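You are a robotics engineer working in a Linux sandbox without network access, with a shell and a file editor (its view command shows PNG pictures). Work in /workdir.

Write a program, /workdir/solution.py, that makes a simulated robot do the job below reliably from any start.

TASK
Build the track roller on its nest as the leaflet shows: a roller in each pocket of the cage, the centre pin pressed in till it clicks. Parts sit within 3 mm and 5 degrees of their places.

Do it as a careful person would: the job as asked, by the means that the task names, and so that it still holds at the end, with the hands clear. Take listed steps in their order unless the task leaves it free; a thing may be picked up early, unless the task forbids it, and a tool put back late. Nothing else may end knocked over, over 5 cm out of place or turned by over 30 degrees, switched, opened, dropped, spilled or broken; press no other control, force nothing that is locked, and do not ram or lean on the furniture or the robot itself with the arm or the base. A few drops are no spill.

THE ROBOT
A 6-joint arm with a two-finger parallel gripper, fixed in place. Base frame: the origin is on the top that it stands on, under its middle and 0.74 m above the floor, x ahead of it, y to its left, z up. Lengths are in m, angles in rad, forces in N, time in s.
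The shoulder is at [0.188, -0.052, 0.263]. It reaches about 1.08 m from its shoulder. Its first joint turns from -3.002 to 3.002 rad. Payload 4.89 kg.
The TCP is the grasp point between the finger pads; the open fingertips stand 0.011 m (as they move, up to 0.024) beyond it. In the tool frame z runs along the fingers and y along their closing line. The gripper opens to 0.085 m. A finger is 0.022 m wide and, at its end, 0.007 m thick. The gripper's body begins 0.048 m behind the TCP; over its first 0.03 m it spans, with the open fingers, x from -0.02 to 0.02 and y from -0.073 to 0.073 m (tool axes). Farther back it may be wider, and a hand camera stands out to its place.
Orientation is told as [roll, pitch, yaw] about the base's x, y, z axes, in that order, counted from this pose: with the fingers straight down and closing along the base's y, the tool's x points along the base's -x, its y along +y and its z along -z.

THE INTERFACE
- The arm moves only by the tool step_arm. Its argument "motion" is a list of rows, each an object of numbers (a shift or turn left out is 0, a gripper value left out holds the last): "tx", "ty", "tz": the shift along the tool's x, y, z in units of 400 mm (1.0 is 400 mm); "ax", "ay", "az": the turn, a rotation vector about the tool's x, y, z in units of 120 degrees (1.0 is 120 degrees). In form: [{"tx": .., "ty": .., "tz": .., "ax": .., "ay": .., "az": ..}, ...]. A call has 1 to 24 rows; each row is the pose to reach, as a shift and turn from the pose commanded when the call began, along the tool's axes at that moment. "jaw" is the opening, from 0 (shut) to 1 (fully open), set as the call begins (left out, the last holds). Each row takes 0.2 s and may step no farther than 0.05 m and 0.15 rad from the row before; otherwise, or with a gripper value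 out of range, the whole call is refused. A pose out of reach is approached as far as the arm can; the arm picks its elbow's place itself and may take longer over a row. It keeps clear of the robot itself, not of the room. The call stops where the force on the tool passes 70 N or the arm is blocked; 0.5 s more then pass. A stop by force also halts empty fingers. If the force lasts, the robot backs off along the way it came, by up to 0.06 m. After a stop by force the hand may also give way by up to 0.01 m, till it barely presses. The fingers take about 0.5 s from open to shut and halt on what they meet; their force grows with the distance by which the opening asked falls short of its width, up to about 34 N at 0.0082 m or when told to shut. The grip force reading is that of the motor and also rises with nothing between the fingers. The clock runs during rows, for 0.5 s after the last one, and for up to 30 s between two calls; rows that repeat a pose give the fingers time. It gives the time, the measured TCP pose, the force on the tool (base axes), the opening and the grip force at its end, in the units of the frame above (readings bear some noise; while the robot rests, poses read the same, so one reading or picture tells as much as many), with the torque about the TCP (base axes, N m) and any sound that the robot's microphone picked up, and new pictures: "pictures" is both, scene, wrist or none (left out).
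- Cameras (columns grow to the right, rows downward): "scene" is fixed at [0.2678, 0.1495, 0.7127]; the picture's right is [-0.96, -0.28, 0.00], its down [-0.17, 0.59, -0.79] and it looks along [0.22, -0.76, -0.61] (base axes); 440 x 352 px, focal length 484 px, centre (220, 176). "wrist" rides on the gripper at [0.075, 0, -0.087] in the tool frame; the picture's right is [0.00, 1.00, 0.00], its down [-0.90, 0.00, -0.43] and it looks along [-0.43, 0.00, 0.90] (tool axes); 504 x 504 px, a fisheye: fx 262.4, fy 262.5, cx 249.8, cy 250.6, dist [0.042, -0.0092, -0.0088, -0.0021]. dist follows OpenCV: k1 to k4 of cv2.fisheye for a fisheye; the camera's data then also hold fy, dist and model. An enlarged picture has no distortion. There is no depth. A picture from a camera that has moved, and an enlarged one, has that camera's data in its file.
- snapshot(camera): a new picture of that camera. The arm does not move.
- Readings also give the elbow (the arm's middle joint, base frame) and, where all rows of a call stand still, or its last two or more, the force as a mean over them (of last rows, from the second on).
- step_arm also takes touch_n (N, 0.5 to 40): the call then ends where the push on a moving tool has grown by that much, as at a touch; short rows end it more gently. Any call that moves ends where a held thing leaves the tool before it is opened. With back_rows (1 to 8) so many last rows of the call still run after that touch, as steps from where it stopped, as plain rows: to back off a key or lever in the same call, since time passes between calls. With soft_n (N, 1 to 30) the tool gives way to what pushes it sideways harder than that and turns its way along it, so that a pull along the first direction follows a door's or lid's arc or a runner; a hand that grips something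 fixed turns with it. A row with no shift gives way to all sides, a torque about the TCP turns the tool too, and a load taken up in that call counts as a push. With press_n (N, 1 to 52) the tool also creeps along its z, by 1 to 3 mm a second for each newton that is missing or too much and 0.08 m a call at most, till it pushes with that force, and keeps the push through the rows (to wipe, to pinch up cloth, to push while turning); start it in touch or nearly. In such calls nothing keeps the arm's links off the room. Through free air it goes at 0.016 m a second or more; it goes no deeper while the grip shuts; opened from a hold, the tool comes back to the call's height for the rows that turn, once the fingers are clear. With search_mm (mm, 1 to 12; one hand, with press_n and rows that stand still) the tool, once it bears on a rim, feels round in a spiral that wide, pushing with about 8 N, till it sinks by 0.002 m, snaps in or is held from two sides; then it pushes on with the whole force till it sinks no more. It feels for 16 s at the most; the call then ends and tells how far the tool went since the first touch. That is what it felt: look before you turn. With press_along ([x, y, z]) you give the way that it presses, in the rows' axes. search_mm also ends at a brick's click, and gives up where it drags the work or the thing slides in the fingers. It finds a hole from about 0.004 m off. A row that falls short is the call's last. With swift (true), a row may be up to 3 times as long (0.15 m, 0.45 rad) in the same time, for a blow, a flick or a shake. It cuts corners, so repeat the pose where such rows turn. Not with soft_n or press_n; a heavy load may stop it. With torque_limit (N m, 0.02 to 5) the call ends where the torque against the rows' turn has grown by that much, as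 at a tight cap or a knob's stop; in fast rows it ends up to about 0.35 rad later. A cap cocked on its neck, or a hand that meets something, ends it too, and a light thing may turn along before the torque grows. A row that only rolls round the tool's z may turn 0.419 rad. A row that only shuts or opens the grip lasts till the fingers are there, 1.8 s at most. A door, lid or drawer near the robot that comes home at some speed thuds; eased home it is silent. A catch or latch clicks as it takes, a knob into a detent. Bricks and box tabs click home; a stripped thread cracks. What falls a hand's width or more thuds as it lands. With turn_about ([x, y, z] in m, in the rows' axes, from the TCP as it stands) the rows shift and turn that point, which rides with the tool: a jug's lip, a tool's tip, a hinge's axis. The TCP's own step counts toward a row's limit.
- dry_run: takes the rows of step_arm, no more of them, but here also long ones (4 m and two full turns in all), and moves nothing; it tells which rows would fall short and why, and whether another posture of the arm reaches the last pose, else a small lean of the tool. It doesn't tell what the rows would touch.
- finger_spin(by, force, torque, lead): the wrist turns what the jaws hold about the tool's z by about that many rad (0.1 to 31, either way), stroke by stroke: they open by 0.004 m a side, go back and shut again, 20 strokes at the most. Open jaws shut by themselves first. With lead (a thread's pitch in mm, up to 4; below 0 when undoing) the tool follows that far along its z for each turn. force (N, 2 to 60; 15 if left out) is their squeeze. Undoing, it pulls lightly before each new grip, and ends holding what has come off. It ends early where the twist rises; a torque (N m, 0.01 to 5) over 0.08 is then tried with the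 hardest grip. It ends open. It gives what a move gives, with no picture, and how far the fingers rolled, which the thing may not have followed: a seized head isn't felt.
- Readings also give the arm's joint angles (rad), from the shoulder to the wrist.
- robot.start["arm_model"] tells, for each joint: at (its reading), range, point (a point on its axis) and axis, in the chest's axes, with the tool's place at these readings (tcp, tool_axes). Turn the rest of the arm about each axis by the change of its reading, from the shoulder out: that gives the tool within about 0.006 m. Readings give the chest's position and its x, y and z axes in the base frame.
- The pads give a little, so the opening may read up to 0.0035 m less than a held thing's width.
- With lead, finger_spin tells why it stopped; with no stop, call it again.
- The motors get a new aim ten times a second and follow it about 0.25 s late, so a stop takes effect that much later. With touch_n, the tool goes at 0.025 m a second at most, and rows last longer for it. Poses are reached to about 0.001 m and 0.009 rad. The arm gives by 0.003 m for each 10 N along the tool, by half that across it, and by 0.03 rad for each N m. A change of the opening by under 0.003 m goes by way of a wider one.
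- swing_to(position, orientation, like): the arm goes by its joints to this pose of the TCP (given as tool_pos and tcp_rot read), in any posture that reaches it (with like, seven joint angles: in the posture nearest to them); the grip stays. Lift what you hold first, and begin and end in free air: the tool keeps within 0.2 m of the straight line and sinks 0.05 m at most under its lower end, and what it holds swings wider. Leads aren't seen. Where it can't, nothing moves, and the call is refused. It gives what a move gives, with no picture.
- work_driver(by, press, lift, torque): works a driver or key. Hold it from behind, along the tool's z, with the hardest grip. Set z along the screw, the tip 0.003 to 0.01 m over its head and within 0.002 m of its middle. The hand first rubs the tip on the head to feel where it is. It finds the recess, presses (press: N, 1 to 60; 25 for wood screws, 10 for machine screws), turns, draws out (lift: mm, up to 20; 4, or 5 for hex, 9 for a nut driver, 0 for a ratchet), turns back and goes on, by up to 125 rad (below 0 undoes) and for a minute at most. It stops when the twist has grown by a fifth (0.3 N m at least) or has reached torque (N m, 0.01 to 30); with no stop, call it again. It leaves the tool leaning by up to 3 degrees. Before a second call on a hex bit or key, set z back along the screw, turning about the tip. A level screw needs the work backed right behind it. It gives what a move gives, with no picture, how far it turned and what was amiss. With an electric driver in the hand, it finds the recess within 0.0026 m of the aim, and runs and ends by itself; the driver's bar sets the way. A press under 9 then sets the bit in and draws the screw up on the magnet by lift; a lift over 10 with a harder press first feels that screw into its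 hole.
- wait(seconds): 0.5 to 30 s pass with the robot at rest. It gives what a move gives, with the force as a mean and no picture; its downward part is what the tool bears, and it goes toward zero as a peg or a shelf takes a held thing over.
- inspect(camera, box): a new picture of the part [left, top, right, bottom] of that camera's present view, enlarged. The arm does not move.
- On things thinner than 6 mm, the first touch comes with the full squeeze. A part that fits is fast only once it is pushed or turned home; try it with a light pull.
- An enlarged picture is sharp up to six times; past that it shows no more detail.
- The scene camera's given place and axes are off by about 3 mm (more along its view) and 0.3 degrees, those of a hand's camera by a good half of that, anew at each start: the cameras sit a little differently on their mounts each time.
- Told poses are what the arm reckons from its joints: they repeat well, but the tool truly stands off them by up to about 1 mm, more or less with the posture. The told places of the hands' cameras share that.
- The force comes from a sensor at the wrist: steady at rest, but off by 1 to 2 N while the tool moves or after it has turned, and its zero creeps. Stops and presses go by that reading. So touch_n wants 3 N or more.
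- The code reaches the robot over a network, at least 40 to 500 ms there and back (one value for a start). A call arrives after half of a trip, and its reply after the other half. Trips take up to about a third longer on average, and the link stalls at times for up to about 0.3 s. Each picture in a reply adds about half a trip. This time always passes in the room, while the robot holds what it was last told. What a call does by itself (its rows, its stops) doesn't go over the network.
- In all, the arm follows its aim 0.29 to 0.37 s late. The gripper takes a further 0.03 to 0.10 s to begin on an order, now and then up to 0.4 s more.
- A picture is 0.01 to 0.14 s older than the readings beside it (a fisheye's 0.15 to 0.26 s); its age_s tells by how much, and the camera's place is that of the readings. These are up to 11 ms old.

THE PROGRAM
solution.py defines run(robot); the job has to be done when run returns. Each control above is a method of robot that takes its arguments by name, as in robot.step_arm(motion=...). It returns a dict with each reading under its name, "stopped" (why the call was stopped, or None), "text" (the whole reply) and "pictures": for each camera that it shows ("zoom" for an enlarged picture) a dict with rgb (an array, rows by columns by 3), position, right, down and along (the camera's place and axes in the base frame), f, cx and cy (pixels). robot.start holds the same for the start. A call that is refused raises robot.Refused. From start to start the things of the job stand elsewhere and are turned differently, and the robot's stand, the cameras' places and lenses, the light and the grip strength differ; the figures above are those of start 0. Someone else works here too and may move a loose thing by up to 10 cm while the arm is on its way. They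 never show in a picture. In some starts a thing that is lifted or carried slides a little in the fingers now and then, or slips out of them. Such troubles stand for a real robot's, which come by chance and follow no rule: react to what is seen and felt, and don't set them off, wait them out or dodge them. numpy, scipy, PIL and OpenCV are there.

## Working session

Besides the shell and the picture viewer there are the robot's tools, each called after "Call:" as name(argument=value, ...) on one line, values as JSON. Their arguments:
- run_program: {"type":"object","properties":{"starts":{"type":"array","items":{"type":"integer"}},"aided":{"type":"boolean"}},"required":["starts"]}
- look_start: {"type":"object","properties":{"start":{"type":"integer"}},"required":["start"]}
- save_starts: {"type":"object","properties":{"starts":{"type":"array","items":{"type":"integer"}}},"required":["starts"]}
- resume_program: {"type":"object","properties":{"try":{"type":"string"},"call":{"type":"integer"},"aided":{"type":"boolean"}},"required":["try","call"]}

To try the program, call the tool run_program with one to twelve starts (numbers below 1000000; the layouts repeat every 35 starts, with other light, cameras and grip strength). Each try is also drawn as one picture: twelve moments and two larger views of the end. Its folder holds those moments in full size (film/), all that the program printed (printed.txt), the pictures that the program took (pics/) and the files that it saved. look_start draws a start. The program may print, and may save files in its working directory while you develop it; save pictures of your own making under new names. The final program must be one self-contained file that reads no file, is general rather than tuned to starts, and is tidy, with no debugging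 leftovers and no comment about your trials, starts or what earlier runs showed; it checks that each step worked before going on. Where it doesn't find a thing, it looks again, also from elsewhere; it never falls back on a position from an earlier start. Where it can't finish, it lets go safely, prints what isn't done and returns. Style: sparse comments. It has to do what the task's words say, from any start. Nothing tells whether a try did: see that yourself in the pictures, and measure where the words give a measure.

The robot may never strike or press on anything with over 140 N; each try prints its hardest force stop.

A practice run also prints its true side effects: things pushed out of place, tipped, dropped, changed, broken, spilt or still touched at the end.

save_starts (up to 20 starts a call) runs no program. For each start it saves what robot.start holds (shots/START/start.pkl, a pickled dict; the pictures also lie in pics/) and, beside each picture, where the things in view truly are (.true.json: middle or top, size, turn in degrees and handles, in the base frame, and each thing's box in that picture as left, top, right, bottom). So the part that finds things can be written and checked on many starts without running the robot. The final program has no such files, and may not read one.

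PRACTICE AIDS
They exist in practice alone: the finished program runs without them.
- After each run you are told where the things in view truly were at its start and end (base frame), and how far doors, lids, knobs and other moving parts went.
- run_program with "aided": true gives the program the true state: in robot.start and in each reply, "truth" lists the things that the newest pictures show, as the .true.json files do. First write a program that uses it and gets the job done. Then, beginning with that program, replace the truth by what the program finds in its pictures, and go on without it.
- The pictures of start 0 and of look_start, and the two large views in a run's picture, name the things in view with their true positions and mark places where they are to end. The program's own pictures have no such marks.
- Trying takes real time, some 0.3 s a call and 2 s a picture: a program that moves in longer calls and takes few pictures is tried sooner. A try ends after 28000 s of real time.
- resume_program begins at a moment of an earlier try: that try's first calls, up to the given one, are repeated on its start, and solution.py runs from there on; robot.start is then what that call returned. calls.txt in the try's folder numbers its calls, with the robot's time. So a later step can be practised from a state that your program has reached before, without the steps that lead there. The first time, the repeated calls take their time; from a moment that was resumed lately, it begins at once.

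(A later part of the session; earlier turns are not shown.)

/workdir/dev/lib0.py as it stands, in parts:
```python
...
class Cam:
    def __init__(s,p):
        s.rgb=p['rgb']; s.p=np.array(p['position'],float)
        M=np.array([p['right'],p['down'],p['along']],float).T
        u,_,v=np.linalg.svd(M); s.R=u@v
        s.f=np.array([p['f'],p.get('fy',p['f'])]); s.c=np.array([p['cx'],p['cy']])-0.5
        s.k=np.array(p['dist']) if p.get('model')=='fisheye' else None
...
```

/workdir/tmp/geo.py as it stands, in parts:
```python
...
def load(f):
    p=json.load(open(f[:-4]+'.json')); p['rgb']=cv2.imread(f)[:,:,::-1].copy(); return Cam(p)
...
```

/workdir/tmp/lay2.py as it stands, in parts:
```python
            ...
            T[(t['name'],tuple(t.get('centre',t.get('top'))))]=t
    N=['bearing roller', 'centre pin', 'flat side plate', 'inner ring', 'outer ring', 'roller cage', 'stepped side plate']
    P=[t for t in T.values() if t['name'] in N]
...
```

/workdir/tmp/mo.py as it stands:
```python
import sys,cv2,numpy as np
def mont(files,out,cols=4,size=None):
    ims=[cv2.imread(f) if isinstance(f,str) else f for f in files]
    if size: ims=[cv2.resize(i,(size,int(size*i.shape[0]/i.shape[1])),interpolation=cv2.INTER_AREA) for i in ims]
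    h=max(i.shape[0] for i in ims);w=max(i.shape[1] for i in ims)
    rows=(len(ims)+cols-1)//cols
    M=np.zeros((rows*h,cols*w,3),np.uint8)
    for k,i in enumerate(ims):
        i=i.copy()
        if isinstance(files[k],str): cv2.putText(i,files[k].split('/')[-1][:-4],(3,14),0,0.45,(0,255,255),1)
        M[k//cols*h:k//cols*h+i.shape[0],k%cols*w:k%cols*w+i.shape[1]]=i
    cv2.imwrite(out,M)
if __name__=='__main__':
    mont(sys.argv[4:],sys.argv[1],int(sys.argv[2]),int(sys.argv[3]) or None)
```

View /workdir/tmp/a.png

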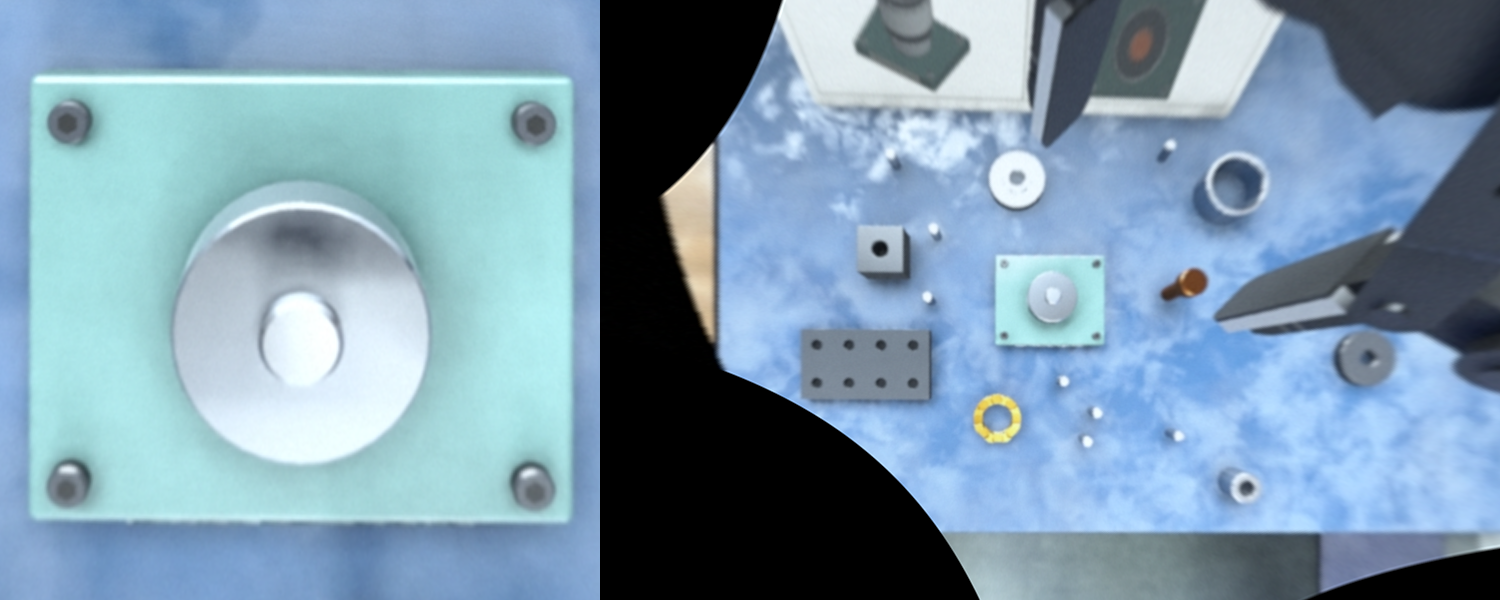

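```bash
cd /workdir; cat > dev/a_vision.py <<'E'
"""Builds the track roller on its nest in the order of the leaflet."""
import cv2
import numpy as np
from scipy.optimize import least_squares
from scipy.spatial.transform import Rotation

MM = 1e-3
TURN = 2 * np.pi
UP = np.array([0.0, 0.0, 1.0])
FINGERS_DOWN = np.diag([-1.0, 1.0, -1.0])
FULL_OPENING = 0.085
norm = np.linalg.norm


def unit(v):
    return v / (norm(v, axis=-1, keepdims=True) + 1e-12)


def rot(vector):
    return Rotation.from_rotvec(vector).as_matrix()


def rot_z(angle):
    return rot([0, 0, angle])


def heading(angle):
    return np.stack([np.cos(angle), np.sin(angle), np.zeros_like(angle, float)], -1)


def bearing(v):
    return np.arctan2(v[1], v[0])


def wrap(angle, period=TURN):
    return (angle + period / 2) % period - period / 2


def at_height(p, z):
    return np.array([p[0], p[1], z])


def apart(a, b):
    return norm((a - b)[..., :2], axis=-1)


def attitude(yaw, lean=0.0):
    """Tool axes with the camera toward `yaw` and the fingertips leaning out the same way."""
    return rot_z(yaw + np.pi) @ rot([0, lean, 0]) @ FINGERS_DOWN


def tip_length(opening):
    """How far the fingertips stand beyond the TCP; they swing on parallel links."""
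    return 0.0243 - 0.0572 + np.sqrt(0.0572 ** 2 - (opening / 2 - 0.005) ** 2)


# ---------------------------------------------------------------- shapes

class Shape:
    """The edges of a thing and the solids that hide them. Arguments are in mm."""

    def __init__(self, name, radius, height, period=None):
        self.name, self.radius, self.height, self.period = name, radius * MM, height * MM, period
        self.points, self.tangents = np.zeros((0, 3)), np.zeros((0, 3))
        self.tubes, self.walls, self.boxes = [], [], []

    def edge(self, points, tangents):
        self.points = np.vstack([self.points, points * MM])
        self.tangents = np.vstack([self.tangents, np.broadcast_to(tangents, points.shape)])
        return self

    def arc(self, r, z, at=(0, 0), span=(0, TURN)):
        n = max(4, int((span[1] - span[0]) * (3 + 0.4 * r)))
        a = span[0] + (np.arange(n) + 0.5) / n * (span[1] - span[0])
        return self.edge(at_height(at, z) + r * heading(a), heading(a + np.pi / 2))

    def lines(self, corners, spacing):
        for a, b in zip(np.array(corners[:-1], float), np.array(corners[1:], float)):
            n = max(2, int(norm(b - a) / spacing))
            self.edge(a + np.outer((np.arange(n) + 0.5) / n, b - a), unit(b - a))
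        return self

    def solid(self, inner, outer, low, high, at=(0, 0)):
        self.tubes.append(np.array([at[0], at[1], inner or -9, outer, low, high]) * MM)
        return self

    def ring(self, inner, outer, low, high, bevel, bore_bevel=0.0, at=(0, 0), foot=None):
        foot = bevel if foot is None else foot
        self.arc(outer - bevel, high, at).arc(outer, high - bevel, at).arc(outer, low + foot, at)
        if inner:
            self.arc(inner + bore_bevel, high, at).arc(inner, high - bore_bevel, at)
        self.walls.append(np.array([at[0], at[1], outer, low + foot, high - bevel]) * MM)
        self.solid(inner + bore_bevel, outer - bevel, low, high, at)
        return self.solid(inner, outer, low + foot, high - max(bevel, bore_bevel), at)

    def block(self, x, y, high):
        self.boxes.append(np.array([[-x, -y, 0], [x, y, high]]) * MM)
        return self.lines([(-x, -y, high), (x, -y, high), (x, y, high), (-x, y, high), (-x, -y, high)], 3)


PITCH, POCKET = 20.1, 5.35


def cage_shape():
    cage = Shape("roller cage", 24.5, 10, TURN / 8).ring(14.9, 24.4, 0, 2.5, 0.3, 0.7)
    for a in np.arange(8) * TURN / 8:
        turn, centre = rot_z(a + TURN / 16), PITCH * heading(a)
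        cage.arc(POCKET, 10, centre, (a + 0.95, a + 2.5)).arc(POCKET, 10, centre, (a - 2.5, a - 0.95))
        cage.lines(np.array([(23.2, -5, 10), (24.2, 0, 10), (23.2, 5, 10)]) @ turn.T, 1.5)
        cage.lines(np.array([(15.7, -3, 10), (15.7, 3, 10)]) @ turn.T, 1.5)
        for x, y, r in ((18.1, 0, 2.3), (21.2, 0, 2.9), (22.4, 2.6, 1.1), (22.4, -2.6, 1.1)):
            cage.solid(0, r, 2.5, 10, turn @ [x, y, 0])
    return cage


def nest_shape():
    nest = Shape("nest", 70, 27.5, np.pi).block(54.3, 44.3, 9.7)
    nest.ring(0, 24, 10, 24, 0.8, foot=0).ring(0, 7.7, 24, 27.5, 1.0, foot=0)
    for at in ((46, 36), (-46, 36), (46, -36), (-46, -36)):
        nest.arc(4.1, 13, at).solid(0, 4.1, 10, 13, at)
    return nest


def rack_shape():
    rack = Shape("rack", 73, 10, np.pi).block(64, 35, 10)
    for x in (-48, -16, 16, 48):
        rack.arc(5.5, 10, (x, 19)).arc(5.5, 10, (x, -19))
    return rack


def hand_shape(opening):
    hand, half, tip = Shape("hand", 0, 0), opening / 2, tip_length(opening)
    for side in (1, -1):
        for x, y0, y1, z0, z1 in ((0.011, half, half + 0.008, tip - 0.038, tip),
                                  (0.008, half, half + 0.015, tip - 0.038, tip),
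                                  (0.015, half, half + 0.03, tip - 0.052, tip - 0.036),
                                  (0.02, 0.6 * half, 0.075, -0.06, tip - 0.05),
                                  (0.036, 0, 0.075, -0.15, -0.058)):
            hand.boxes.append(np.sort([[-x, side * y0, z0], [x, side * y1, z1]], 0))
    return hand


NEST, CAGE, RACK = nest_shape(), cage_shape(), rack_shape()
BLOCK = Shape("block", 31, 22, TURN / 4).block(22, 22, 22).arc(8.2, 22)
STEPPED = Shape("stepped side plate", 28.5, 10.5).ring(0, 28.5, 0, 8, 0.5).ring(8, 14.5, 8, 10.5, 0.8, 0.8, foot=0)
ROLLER = Shape("roller", 5, 18).ring(0, 5, 0, 18, 0.8)
INNER = Shape("inner ring", 14.8, 20).ring(8, 14.8, 0, 20, 1.0, 0.8)
OUTER = Shape("outer ring", 30, 22).ring(25.4, 30, 0, 22, 1.0, 1.0)
FLAT = Shape("flat side plate", 28.5, 8).ring(8, 28.5, 0, 8, 0.5, 0.8)
PIN = Shape("centre pin", 12.5, 43.2).ring(0, 12.5, 34, 43.2, 1.2, foot=0).ring(0, 7.7, 0, 35, 1.0)


class Thing:
    """A shape at a pose; `pos` is the middle of its foot."""

    def __init__(self, shape, pos, axes=np.eye(3), quality=0.0):
        self.shape, self.pos, self.axes, self.quality = shape, np.array(pos, float), axes, quality

    @property
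    def middle(self):
        return self.pos + self.axes[:, 2] * self.shape.height / 2

    @property
    def yaw(self):
        return bearing(self.axes[:, 0])

    @property
    def tilt(self):
        return np.arccos(np.clip(self.axes[2, 2], -1, 1))

    def moved(self, shift=0.0, turn=np.eye(3)):
        pos = self.middle + shift + turn @ (self.pos - self.middle)
        return Thing(self.shape, pos, turn @ self.axes, self.quality)

    def local(self, points):
        return (points - self.pos) @ self.axes

    def world(self, points):
        return points @ self.axes.T + self.pos

    def hides(self, points, eye, margin):
        p = self.local(points)
        d = self.local(eye) - p + 1e-12
        hidden = np.zeros(len(p), bool)
        for x, y, inner, outer, low, high in self.shape.tubes:
            t = np.clip(np.sort([(low - margin - p[:, 2]) / d[:, 2], (high + margin - p[:, 2]) / d[:, 2]], 0), 0, 1)
            q, e = p[:, :2] - [x, y], d[:, :2]
            closest = np.clip(-(q * e).sum(1) / (e * e).sum(1), *t)
            near, first, last = (norm(q + s[:, None] * e, axis=1) for s in (closest, *t))
            hidden |= (t[0] < t[1]) & (near < outer + margin) & (np.maximum(first, last) > inner - margin)
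        for low, high in self.shape.boxes:
            a, b = (low - margin - p) / d, (high + margin - p) / d
            hidden |= np.maximum(np.minimum(a, b).max(1), 0) < np.minimum(np.maximum(a, b).min(1), 1)
        return hidden

    def outline(self, view, others=()):
        """Points and tangents, in the thing's frame, of the edges that the view can see."""
        points, tangents, eye = [self.shape.points], [self.shape.tangents], self.local(view.pos)
        for x, y, r, low, high in self.shape.walls:
            z = np.arange(low + 0.7 * MM, high - 0.5 * MM, 1.5 * MM)
            to_eye = eye[:2] - [x, y]
            if norm(to_eye) > 1.5 * r:
                for side in (1, -1):
                    a = bearing(to_eye) + side * np.arccos(r / norm(to_eye))
                    points.append([x, y, 0] + r * heading(a) + np.outer(z, UP))
                    tangents.append(np.tile(UP, (len(z), 1)))
        points, tangents = np.vstack(points), np.vstack(tangents)
        world = self.world(points)
        seen = view.sees(world) & ~self.hides(world, view.pos, -0.05 * MM)
        for other in others:
            seen &= ~other.hides(world, view.pos, 0.1 * MM)
        return points[seen], tangents[seen]


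# ---------------------------------------------------------------- seeing

def sample(image, uv):
    flat = uv.reshape(-1, 2).astype(np.float32)
    rows = np.pad(flat, ((0, -len(flat) % 1024 or 1024), (0, 0))).reshape(-1, 1024, 2)
    values = cv2.remap(image, rows, None, cv2.INTER_LINEAR, borderMode=cv2.BORDER_REPLICATE)
    return values.reshape((-1,) + image.shape[2:])[:len(flat)].reshape(uv.shape[:-1] + image.shape[2:])


def edge_field(image, blur):
    """Direction of the edges as a doubled angle; its length saturates with their contrast."""
    smooth = cv2.GaussianBlur(image, (0, 0), blur)
    gx, gy = cv2.Sobel(smooth, -1, 1, 0) / 8, cv2.Sobel(smooth, -1, 0, 1) / 8
    xx, yy, xy = (cv2.transform(g, np.ones((1, 3))) for g in (gx * gx, gy * gy, gx * gy))
    field = np.dstack([xx - yy, 2 * xy]) / (xx + yy + np.float32(100 / (blur ** 2 + 1)))[..., None]
    field[[0, -1]] = field[:, [0, -1]] = 0
    return field


class View:
    """A picture with its camera; `mount` corrects the told pose, in the camera's own axes."""

    def __init__(self, picture, mount=np.zeros(6), hand=None):
        self.picture, self.hand = picture, hand
        self.image = picture["rgb"].astype(np.float32)
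        u, _, v = np.linalg.svd(np.array([picture[k] for k in ("right", "down", "along")], float).T)
        self.told = np.array(picture["position"], float), u @ v
        self.focal = np.array([picture["f"], picture.get("fy", picture["f"])])
        self.centre = np.array([picture["cx"], picture["cy"]]) - 0.5
        self.size = np.array(self.image.shape[1::-1])
        self.fisheye = np.r_[picture["dist"][::-1], 1] if picture.get("model") == "fisheye" else None
        self.remount(mount)

    def remount(self, mount):
        self.pos, self.axes = self.told[0] + self.told[1] @ mount[:3], self.told[1] @ rot(mount[3:])
        return self

    def project(self, points):
        q = (points - self.pos) @ self.axes
        if self.fisheye is None:
            scale = 1 / np.maximum(q[..., 2], 1e-3)
        else:
            r = np.hypot(q[..., 0], q[..., 1]) + 1e-12
            angle = np.minimum(np.arctan2(r, q[..., 2]), 1.4)
            scale = angle * np.polyval(self.fisheye, angle ** 2) / r
        return q[..., :2] * scale[..., None] * self.focal + self.centre

    def sees(self, points):
        uv = self.project(points)
        seen = ((uv > 3) & (uv < self.size - 4)).all(1)
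        if self.fisheye is not None:
            seen &= norm(uv - self.centre, axis=1) < 0.56 * self.size[0]
        if self.hand:
            seen &= ~self.hand.hides(points, self.pos, 0.3 * MM)
        return seen

    def pixel(self, point):
        """The width that a pixel covers at this point."""
        return norm(point - self.pos) / self.focal[0]

    def normals(self, thing, points, tangents):
        uv = self.project(thing.world(points))
        along = unit(self.project(thing.world(points + tangents * 1e-4)) - uv)
        return uv, along[:, ::-1] * [1, -1]

    def colour(self, points):
        return np.median(sample(self.image, self.project(points)), 0)


def search(view, thing, span, step, turns=(0.0,), others=()):
    """The pose within `span` of the thing, on its level, at which its outline meets most edges."""
    field = edge_field(view.image, max(0.7, 0.6 * step / view.pixel(thing.middle)))
    line = np.arange(-round(span / step), round(span / step) + 1) * step
    shifts = np.stack(np.meshgrid(line, line, [0.0]), -1).reshape(-1, 3)
    shifts = shifts[norm(shifts, axis=1) <= span + step / 2]
    best = Thing(thing.shape, thing.pos, thing.axes)
    for turn in turns:
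        turned = thing.moved(turn=rot_z(turn))
        points, tangents = turned.outline(view, others)
        if len(points) < 12:
            continue
        thin = slice(None, None, len(points) // 200 + 1)
        nx, ny = view.normals(turned, points[thin], tangents[thin])[1].T
        found = sample(field, view.project(turned.world(points[thin]) + shifts[:, None]))
        score = (found[..., 0] @ (nx * nx - ny * ny) + found[..., 1] @ (2 * nx * ny)) / len(nx)
        if score.max() > best.quality:
            best = turned.moved(shifts[score.argmax()])
            best.quality = score.max()
    return best


class Edges:
    """The sharp edges that a view shows on both sides of a thing's outline."""
    STEP = 0.25

    def __init__(self, view, thing, span, others=()):
        self.view = view
        self.points, tangents = thing.outline(view, others)
        self.uv, self.normal = view.normals(thing, self.points, tangents)
        self.half = int((span / view.pixel(thing.middle) * 1.4 + 3) / self.STEP)
        self.offsets = np.arange(-self.half, self.half + 1) * self.STEP
        smooth = cv2.GaussianBlur(view.image, (0, 0), 0.7)
        across, along = self.normal[:, None], self.normal[:, None, ::-1] * [1, -1]
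        uv = self.uv[:, None] + across * self.offsets[:, None]
        slope = norm(sum(sample(smooth, uv + k * along + 0.75 * across) - sample(smooth, uv + k * along - 0.75 * across)
                         for k in (-1.5, 0, 1.5)), axis=-1) / 4.5
        peak = (slope > np.roll(slope, 1, 1)) & (slope >= np.roll(slope, -1, 1))
        peak[:, [0, -1]] = False
        self.strength = (peak * slope ** 2 / (slope ** 2 + 25)).astype(np.float32)

    def offset(self, thing):
        return ((self.view.project(thing.world(self.points)) - self.uv) * self.normal).sum(1)

    def match(self, thing, tolerance=1.0):
        """For each point of the outline, the offset of the edge that it meets and how well it does."""
        weight = self.strength * np.exp(-0.5 * ((self.offsets - self.offset(thing)[:, None]) / tolerance) ** 2)
        return self.offsets[weight.argmax(1)], weight.max(1)

    def slide(self, thing, span, ways):
        """The best of all small shifts, so that a bevel's two edges are not mixed up."""
        line = np.linspace(-span, span, 17)
        shifts = np.stack(np.meshgrid(*[line] * len(ways)), -1).reshape(-1, len(ways))
        rates = np.array([(self.offset(thing.moved(way * 1e-4)) - self.offset(thing)) / 1e-4 for way in ways])
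        width = max(1.0, span / 10 / self.view.pixel(thing.middle)) / self.STEP
        kernel = np.exp(-0.5 * (np.arange(-int(3 * width), int(3 * width) + 1) / width) ** 2)
        reward = np.minimum(cv2.filter2D(self.strength, -1, kernel[None], borderType=cv2.BORDER_CONSTANT), 1)
        index = np.rint((self.offset(thing) + shifts @ rates) / self.STEP).astype(int) + self.half
        score = reward[np.arange(len(reward)), np.clip(index, 0, 2 * self.half)].sum(1)
        return thing.moved(shifts[score.argmax()] @ ways)


LEVEL, SPACE = np.eye(3)[:2], np.eye(3)


def refine(view, thing, span=1.2 * MM, ways=LEVEL, turns=(), others=()):
    """Fits the outline to the picture by shifts along `ways` and turns about `turns`."""
    edges = Edges(view, thing, span, others)
    if len(edges.points) < 12:
        return Thing(thing.shape, thing.pos, thing.axes)
    turns = list(turns) + [thing.axes[:, 2]] * bool(thing.shape.period)
    moves = np.array([np.r_[w, 0, 0, 0] * MM for w in ways] + [np.r_[0, 0, 0, t] * 0.05 for t in turns])
    thing = edges.slide(thing, span, np.array(ways))
    for tolerance in (2.0, 1.6, 1.3, 1.0, 1.0, 1.0):
        now, (target, weight) = edges.offset(thing), edges.match(thing, tolerance)
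        rates = np.array([edges.offset(thing.moved(m[:3], rot(m[3:]))) - now for m in moves * 0.01]) / 0.01
        move = np.linalg.solve(rates * weight @ rates.T + np.eye(len(moves)), rates * weight @ (target - now)) @ moves
        thing = thing.moved(move[:3], rot(move[3:]))
    thing.quality = edges.match(thing, max(1.0, 0.15 * MM / view.pixel(thing.middle)))[1].mean()
    return thing


def locate(view, thing, span, any_turn=True, others=()):
    """Finds a thing that stands within `span` of where it is thought to be."""
    step = max(0.6 * MM, span / 14)
    turns = (0.0,)
    if thing.shape.period and any_turn:
        turns = np.arange(-0.5, 0.5, 1.6 * step / thing.shape.radius / thing.shape.period) * thing.shape.period
    thing = search(view, thing, span, step, turns, others)
    if step > 0.9 * MM:
        turns = np.arange(-2, 3) * 0.5 * step / thing.shape.radius if thing.shape.period else (0.0,)
        thing = search(view, thing, 2 * step, 0.6 * MM, turns, others)
    return refine(view, thing, others=others)


def nest_hints(view):
    """Places where the view shows a green patch of the nest's size, best first."""
    cell = 0.004
    grid = np.stack(np.meshgrid(np.arange(-1.1, 1.2, cell), np.arange(-1.1, 1.1, cell), [0.01]), -1)[:, :, 0]
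    green = np.log(view.image + 12) @ np.float32([-0.4, 1, -0.6])
    green = sample(np.clip(green - np.median(green), -0.1, 0.15), view.project(grid))
    green = cv2.GaussianBlur(green * view.sees(grid.reshape(-1, 3)).reshape(green.shape), (0, 0), 1.5)

    def around(radius, n):
        shifts = np.rint(heading(np.arange(n) * TURN / n)[:, :2] * radius / cell).astype(int)
        return np.sort([np.roll(green, shift, (0, 1)) for shift in shifts], 0)

    score, hints = around(0.035, 12)[3:9].mean(0) - around(0.085, 16)[-3:].mean(0), []
    score[np.abs(norm(grid, axis=2) - 0.65) > 0.35] = -1
    for _ in range(4):
        hints.append(grid[np.unravel_index(score.argmax(), score.shape)])
        score[apart(grid, hints[-1]) < 0.1] = -1
    return hints


def calibrate(views, nests):
    """The camera's mount and the nest's pose that agree with all views of it."""
    matches = []
    for view, nest in zip(views, nests):
        edges = Edges(view, nest, MM)
        matches.append((edges, *edges.match(nest)))
    guess = Thing(NEST, at_height(np.mean([n.pos for n in nests], 0), 0), rot_z(nests[-1].yaw))
    spread = np.r_[[3 * MM] * 3, [0.006] * 3, 0.02, 0.02, 0.1 * MM, 0.002, 0.002, 0.1]

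    def misfit(x):
        nest, errors = guess.moved(x[6:9], rot(x[9:])), [3 * x / spread]
        for edges, target, weight in matches:
            edges.view.remount(x[:6])
            errors.append((edges.offset(nest) - target) * np.sqrt(weight))
        return np.concatenate(errors)

    fit = least_squares(misfit, np.zeros(12), x_scale=spread)
    return fit.x[:6], guess.moved(fit.x[6:9], rot_z(fit.x[11])), np.sqrt(np.mean(misfit(fit.x) ** 2))


E
cat > tmp/u.py <<'E'
import sys,json,glob,pickle,time; sys.path[:0]=['dev','tmp']
exec(''.join(open(f).read() for f in sorted(glob.glob('dev/[a-d]_*.py'))))
from mo import mont
np.set_printoptions(precision=4,suppress=True,linewidth=200)
def loadpic(f):
    p=json.load(open(f[:-4]+'.json')); p['rgb']=cv2.imread(f)[:,:,::-1].copy(); return p
def draw(view,things,k=1,others=(),text=None):
    im=cv2.resize(view.image[:,:,::-1].astype(np.uint8),None,fx=k,fy=k,interpolation=cv2.INTER_CUBIC)
    for t in things:
        P,_=t.outline(view,[o for o in others if o is not t])
        for u,v in (view.project(t.world(P))+.5)*k-.5: cv2.circle(im,(int(u*16),int(v*16)),14,(0,0,255),-1,cv2.LINE_AA,4)
    cv2.putText(im,text or ' '.join('%.2f'%t.quality for t in things),(3,22),0,.7,(0,255,255),2)
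    return im
def truth(i):
    T={}
    for j in (i%35,i%35+35,i%35+70):
      for c in('scene','wrist'):
        try:
          for t in json.load(open(f'shots/{j}/pics/000_{c}.true.json'))['things']:
            if 'centre' in t and not any(norm(np.subtract(k[1],t['centre']))<.004 for k in T): T[(t['name'],tuple(t['centre']))]=t
        except FileNotFoundError: pass
    return list(T.values())
SH={'bearing roller':ROLLER,'centre pin':PIN,'flat side plate':FLAT,'inner ring':INNER,'outer ring':OUTER,'roller cage':CAGE,'stepped side plate':STEPPED}
E
cat > tmp/t1.py <<'E'
exec(open('tmp/u.py').read())
ims=[];out={};M=np.full((700,1100,3),255,np.uint8);V={}
for i in range(35):
    d=pickle.load(open(f'shots/{i}/start.pkl','rb')); v=View(d['pictures']['scene']); t0=time.time(); V[i]=v
    n=locate(v,Thing(NEST,at_height(nest_hints(v)[0],0)),.025)
    c=[search(v,Thing(RACK,n.world(np.array([-.184,-.065,0])*s),n.axes),.02,.002) for s in (1,-1)]
    if c[1].quality>c[0].quality: n=n.moved(turn=rot_z(np.pi))
    r=max(c,key=lambda t:t.quality)
    out[i]=(n.pos,n.yaw)
    print(i,n.pos[:2].round(3),round(np.degrees(n.yaw)),'rack',r.local(n.pos)[:2].round(3),'robot',n.local(np.array([.06,0,0]))[:2].round(2),[(n.local(np.array(t['centre']))[:2].round(3),round(t['yaw']-np.degrees(n.yaw))) for t in truth(i) if t['name']=='leaflet'])
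    for t in truth(i):
        q=n.local(np.array(t['centre']))
        if t['name']!='leaflet': cv2.circle(M,(int(550+q[0]*1e3),int(350-q[1]*1e3)),int(t['size'][0]*500),(0,0,0) if t['name'] in SH else (0,0,255),1)
for x in range(50,1100,100): cv2.line(M,(x,0),(x,700),(255,200,200))
for y in range(50,700,100): cv2.line(M,(0,y),(1100,y),(255,200,200))
cv2.imwrite('tmp/a.png',M); pickle.dump(out,open('tmp/nests.pkl','wb'))
obs={2:(245,115),28:(195,65),22:(240,65),12:(138,60),3:(240,116)}
s=least_squares(lambda x:np.concatenate([V[i].project(out[i][0]+rot_z(out[i][1])@x)-uv for i,uv in obs.items()]),[.3,.3,.3]); print('sill corner',s.x,s.fun.round())
E
python3 tmp/t1.py
```

```text
0 [ 0.463 -0.665] 135 rack [-0.185 -0.064] robot [ 0.76 -0.18] [(array([0.082, 0.277]), 1)]Traceback (most recent call last):
  File "/workdir/tmp/t1.py", line 13, in <module>
    if t['name']!='leaflet': cv2.circle(M,(int(550+q[0]*1e3),int(350-q[1]*1e3)),int(t['size'][0]*500),(0,0,0) if t['name'] in SH else (0,0,255),1)
                                                                                    ~^^^^^^^^
KeyError: 'size'
```

View /workdir/tmp/a.png

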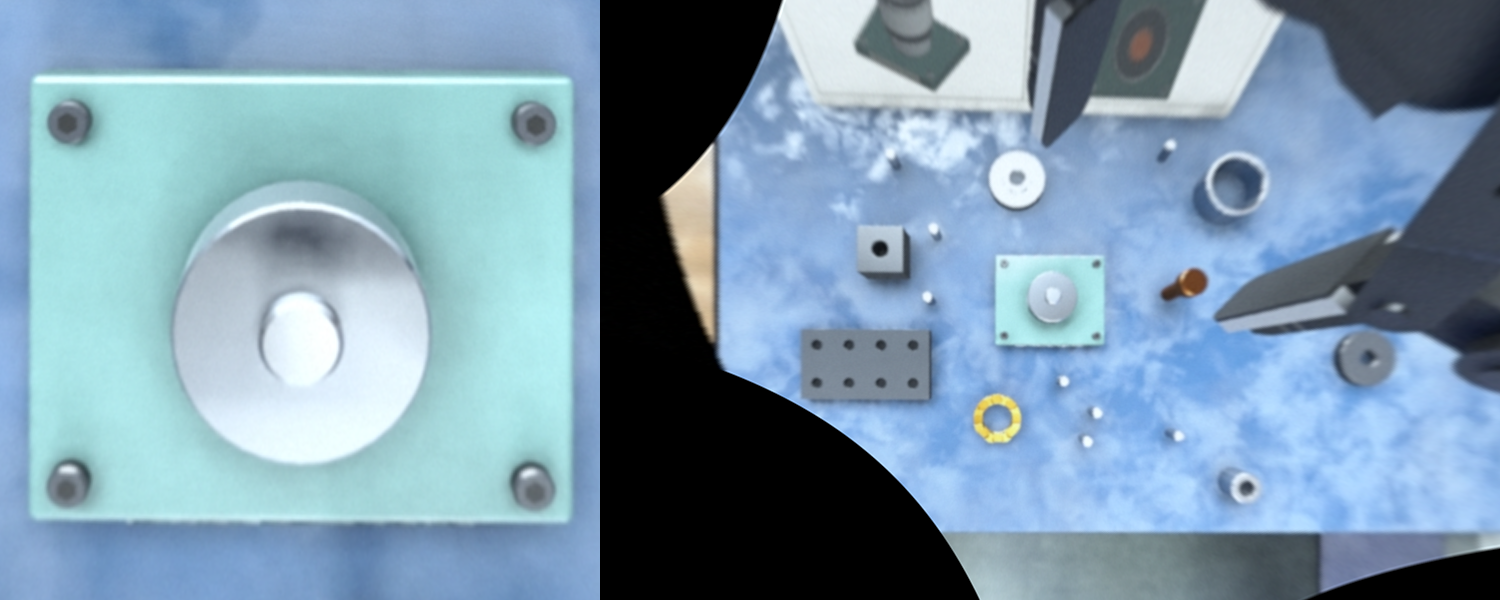

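```bash
cd /workdir; sed -i "s/if 'centre' in t and not/if 'centre' in t and 'size' in t and not/" tmp/u.py; time python3 tmp/t1.py
```

```text
0 [ 0.463 -0.665] 135 rack [-0.185 -0.064] robot [ 0.76 -0.18] [(array([0.082, 0.277]), 1)]
1 [ 0.594 -0.402] -45 rack [0.184 0.065] robot [-0.66 -0.09] []
2 [ 0.598 -0.401] -50 rack [0.18  0.079] robot [-0.65 -0.15] []
3 [ 0.695 -0.315] -36 rack [0.203 0.059] robot [-0.7  -0.12] []
4 [ 0.609 -0.525] 135 rack [-0.185 -0.064] robot [0.76 0.01] []
5 [0.742 0.098] 0 rack [0.188 0.065] robot [-0.68 -0.1 ] []
6 [ 0.599 -0.261] -45 rack [0.185 0.064] robot [-0.57 -0.19] []
7 [0.703 0.138] 0 rack [0.184 0.065] robot [-0.64 -0.14] []
8 [ 0.668 -0.318] -45 rack [0.187 0.065] robot [-0.65 -0.21] []
9 [ 0.669 -0.324] -45 rack [0.185 0.064] robot [-0.66 -0.2 ] []
10 [ 0.603 -0.393] -45 rack [0.187 0.065] robot [-0.66 -0.1 ] [(array([-0.035,  0.254]), -4)]
11 [ 0.467 -0.599] 135 rack [-0.184 -0.065] robot [ 0.71 -0.14] []
12 [ 0.603 -0.462] -45 rack [0.184 0.065] robot [-0.71 -0.05] []
13 [ 0.598 -0.408] -45 rack [0.183 0.064] robot [-0.67 -0.09] []
14 [ 0.668 -0.401] -45 rack [0.185 0.064] robot [-0.71 -0.14] []
15 [ 0.664 -0.329] -45 rack [0.188 0.061] robot [-0.66 -0.19] []
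16 [ 0.572 -0.563] 135 rack [-0.184 -0.065] robot [ 0.76 -0.04] [(array([0.041, 0.275]), 6)]
17 [ 0.66 -0.31] -45 rack [0.187 0.065] robot [-0.64 -0.2 ] []
18 [ 0.593 -0.468] -45 rack [0.18  0.064] robot [-0.71 -0.05] []
19 [ 0.672 -0.393] -46 rack [0.185 0.069] robot [-0.71 -0.17] []
20 [ 0.597 -0.325] -46 rack [0.184 0.068] robot [-0.61 -0.16] []
21 [ 0.664 -0.388] -45 rack [0.184 0.065] robot [-0.7  -0.15] []
22 [ 0.406 -0.597] 135 rack [-0.183 -0.064] robot [ 0.67 -0.18] []
23 [ 0.739 -0.392] -45 rack [0.185 0.064] robot [-0.76 -0.2 ] []
24 [0.702 0.139] 0 rack [0.184 0.065] robot [-0.64 -0.14] []
25 [ 0.661 -0.471] -49 rack [0.179 0.075] robot [-0.75 -0.14] []
26 [ 0.593 -0.472] -46 rack [0.184 0.065] robot [-0.71 -0.05] []
27 [ 0.599 -0.393] -46 rack [0.184 0.068] robot [-0.66 -0.11] []
28 [0.696 0.139] 0 rack [0.182 0.065] robot [-0.64 -0.14] []
29 [ 0.451 -0.517] 136 rack [-0.188 -0.064] robot [ 0.64 -0.1 ] [(array([0.079, 0.249]), -14)]
30 [ 0.666 -0.325] -45 rack [0.185 0.064] robot [-0.66 -0.2 ] []
31 [0.734 0.103] 4 rack [0.193 0.054] robot [-0.68 -0.06] []
32 [ 0.594 -0.462] -45 rack [0.188 0.064] robot [-0.7  -0.06] []
33 [ 0.434 -0.492] 135 rack [-0.185 -0.064] robot [ 0.61 -0.09] []
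34 [0.747 0.091] 0 rack [0.182 0.063] robot [-0.69 -0.09] [(array([-0.055,  0.258]), -5)]
sill corner [0.5953 0.3841 0.2345] [ 18.  -0.   3.  -2.   1.  -1.   3.   2. -28.   2.]
real	0m21.312s
user	0m25.056s
sys	0m1.159s
```

View /workdir/tmp/a.png

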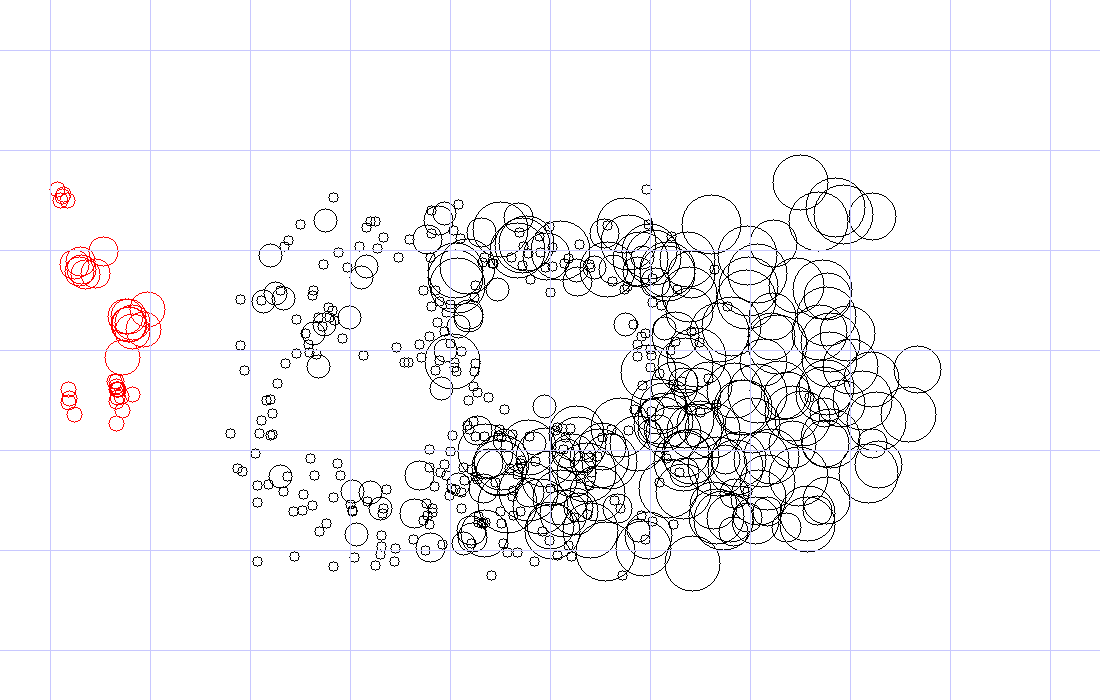

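```bash
cd /workdir; cat > tmp/t2.py <<'E'
exec(open('tmp/u.py').read())
ims=[]
for i in (0,10,16,29,34):
    d=pickle.load(open(f'shots/{i}/start.pkl','rb')); v=View(d['pictures']['scene'])
    t=[t for t in truth(i) if t['name']=='leaflet'][0]; R=rot_z(np.radians(t['yaw'])); p=at_height(t['centre'],0)-R[:,1]*.0965
    c=[]
    for y in range(90,190,5):
        L=Shape('l',210,265,TURN).lines([(-210,0,2),(210,0,2),(210,y,265),(-210,y,265),(-210,0,2)],8)
        c.append((refine(v,Thing(L,p,R),.008),y))
    b,y=max(c,key=lambda t:t[0].quality); print(i,y,b.quality,(b.pos-p)@R,b.yaw-np.radians(t['yaw']))
    ims.append(draw(v,[b]))
mont(ims,'tmp/a.png',3)
E
python3 tmp/t2.py
```

```text
0 145 0.8877838273034248 [-0.0007  0.0029  0.    ] -0.01541066963740434
10 155 0.9000464949674841 [-0.0036  0.0108  0.    ] 0.0027175966501229443
16 150 0.8359969012610912 [0.0025 0.0046 0.    ] -0.0024686433668490437
29 145 0.6849186871676413 [ 0.0125  0.0128 -0.    ] 0.00238486986637243
34 150 0.8343632767304925 [ 0.     -0.0016  0.    ] -0.005485160484241344
```

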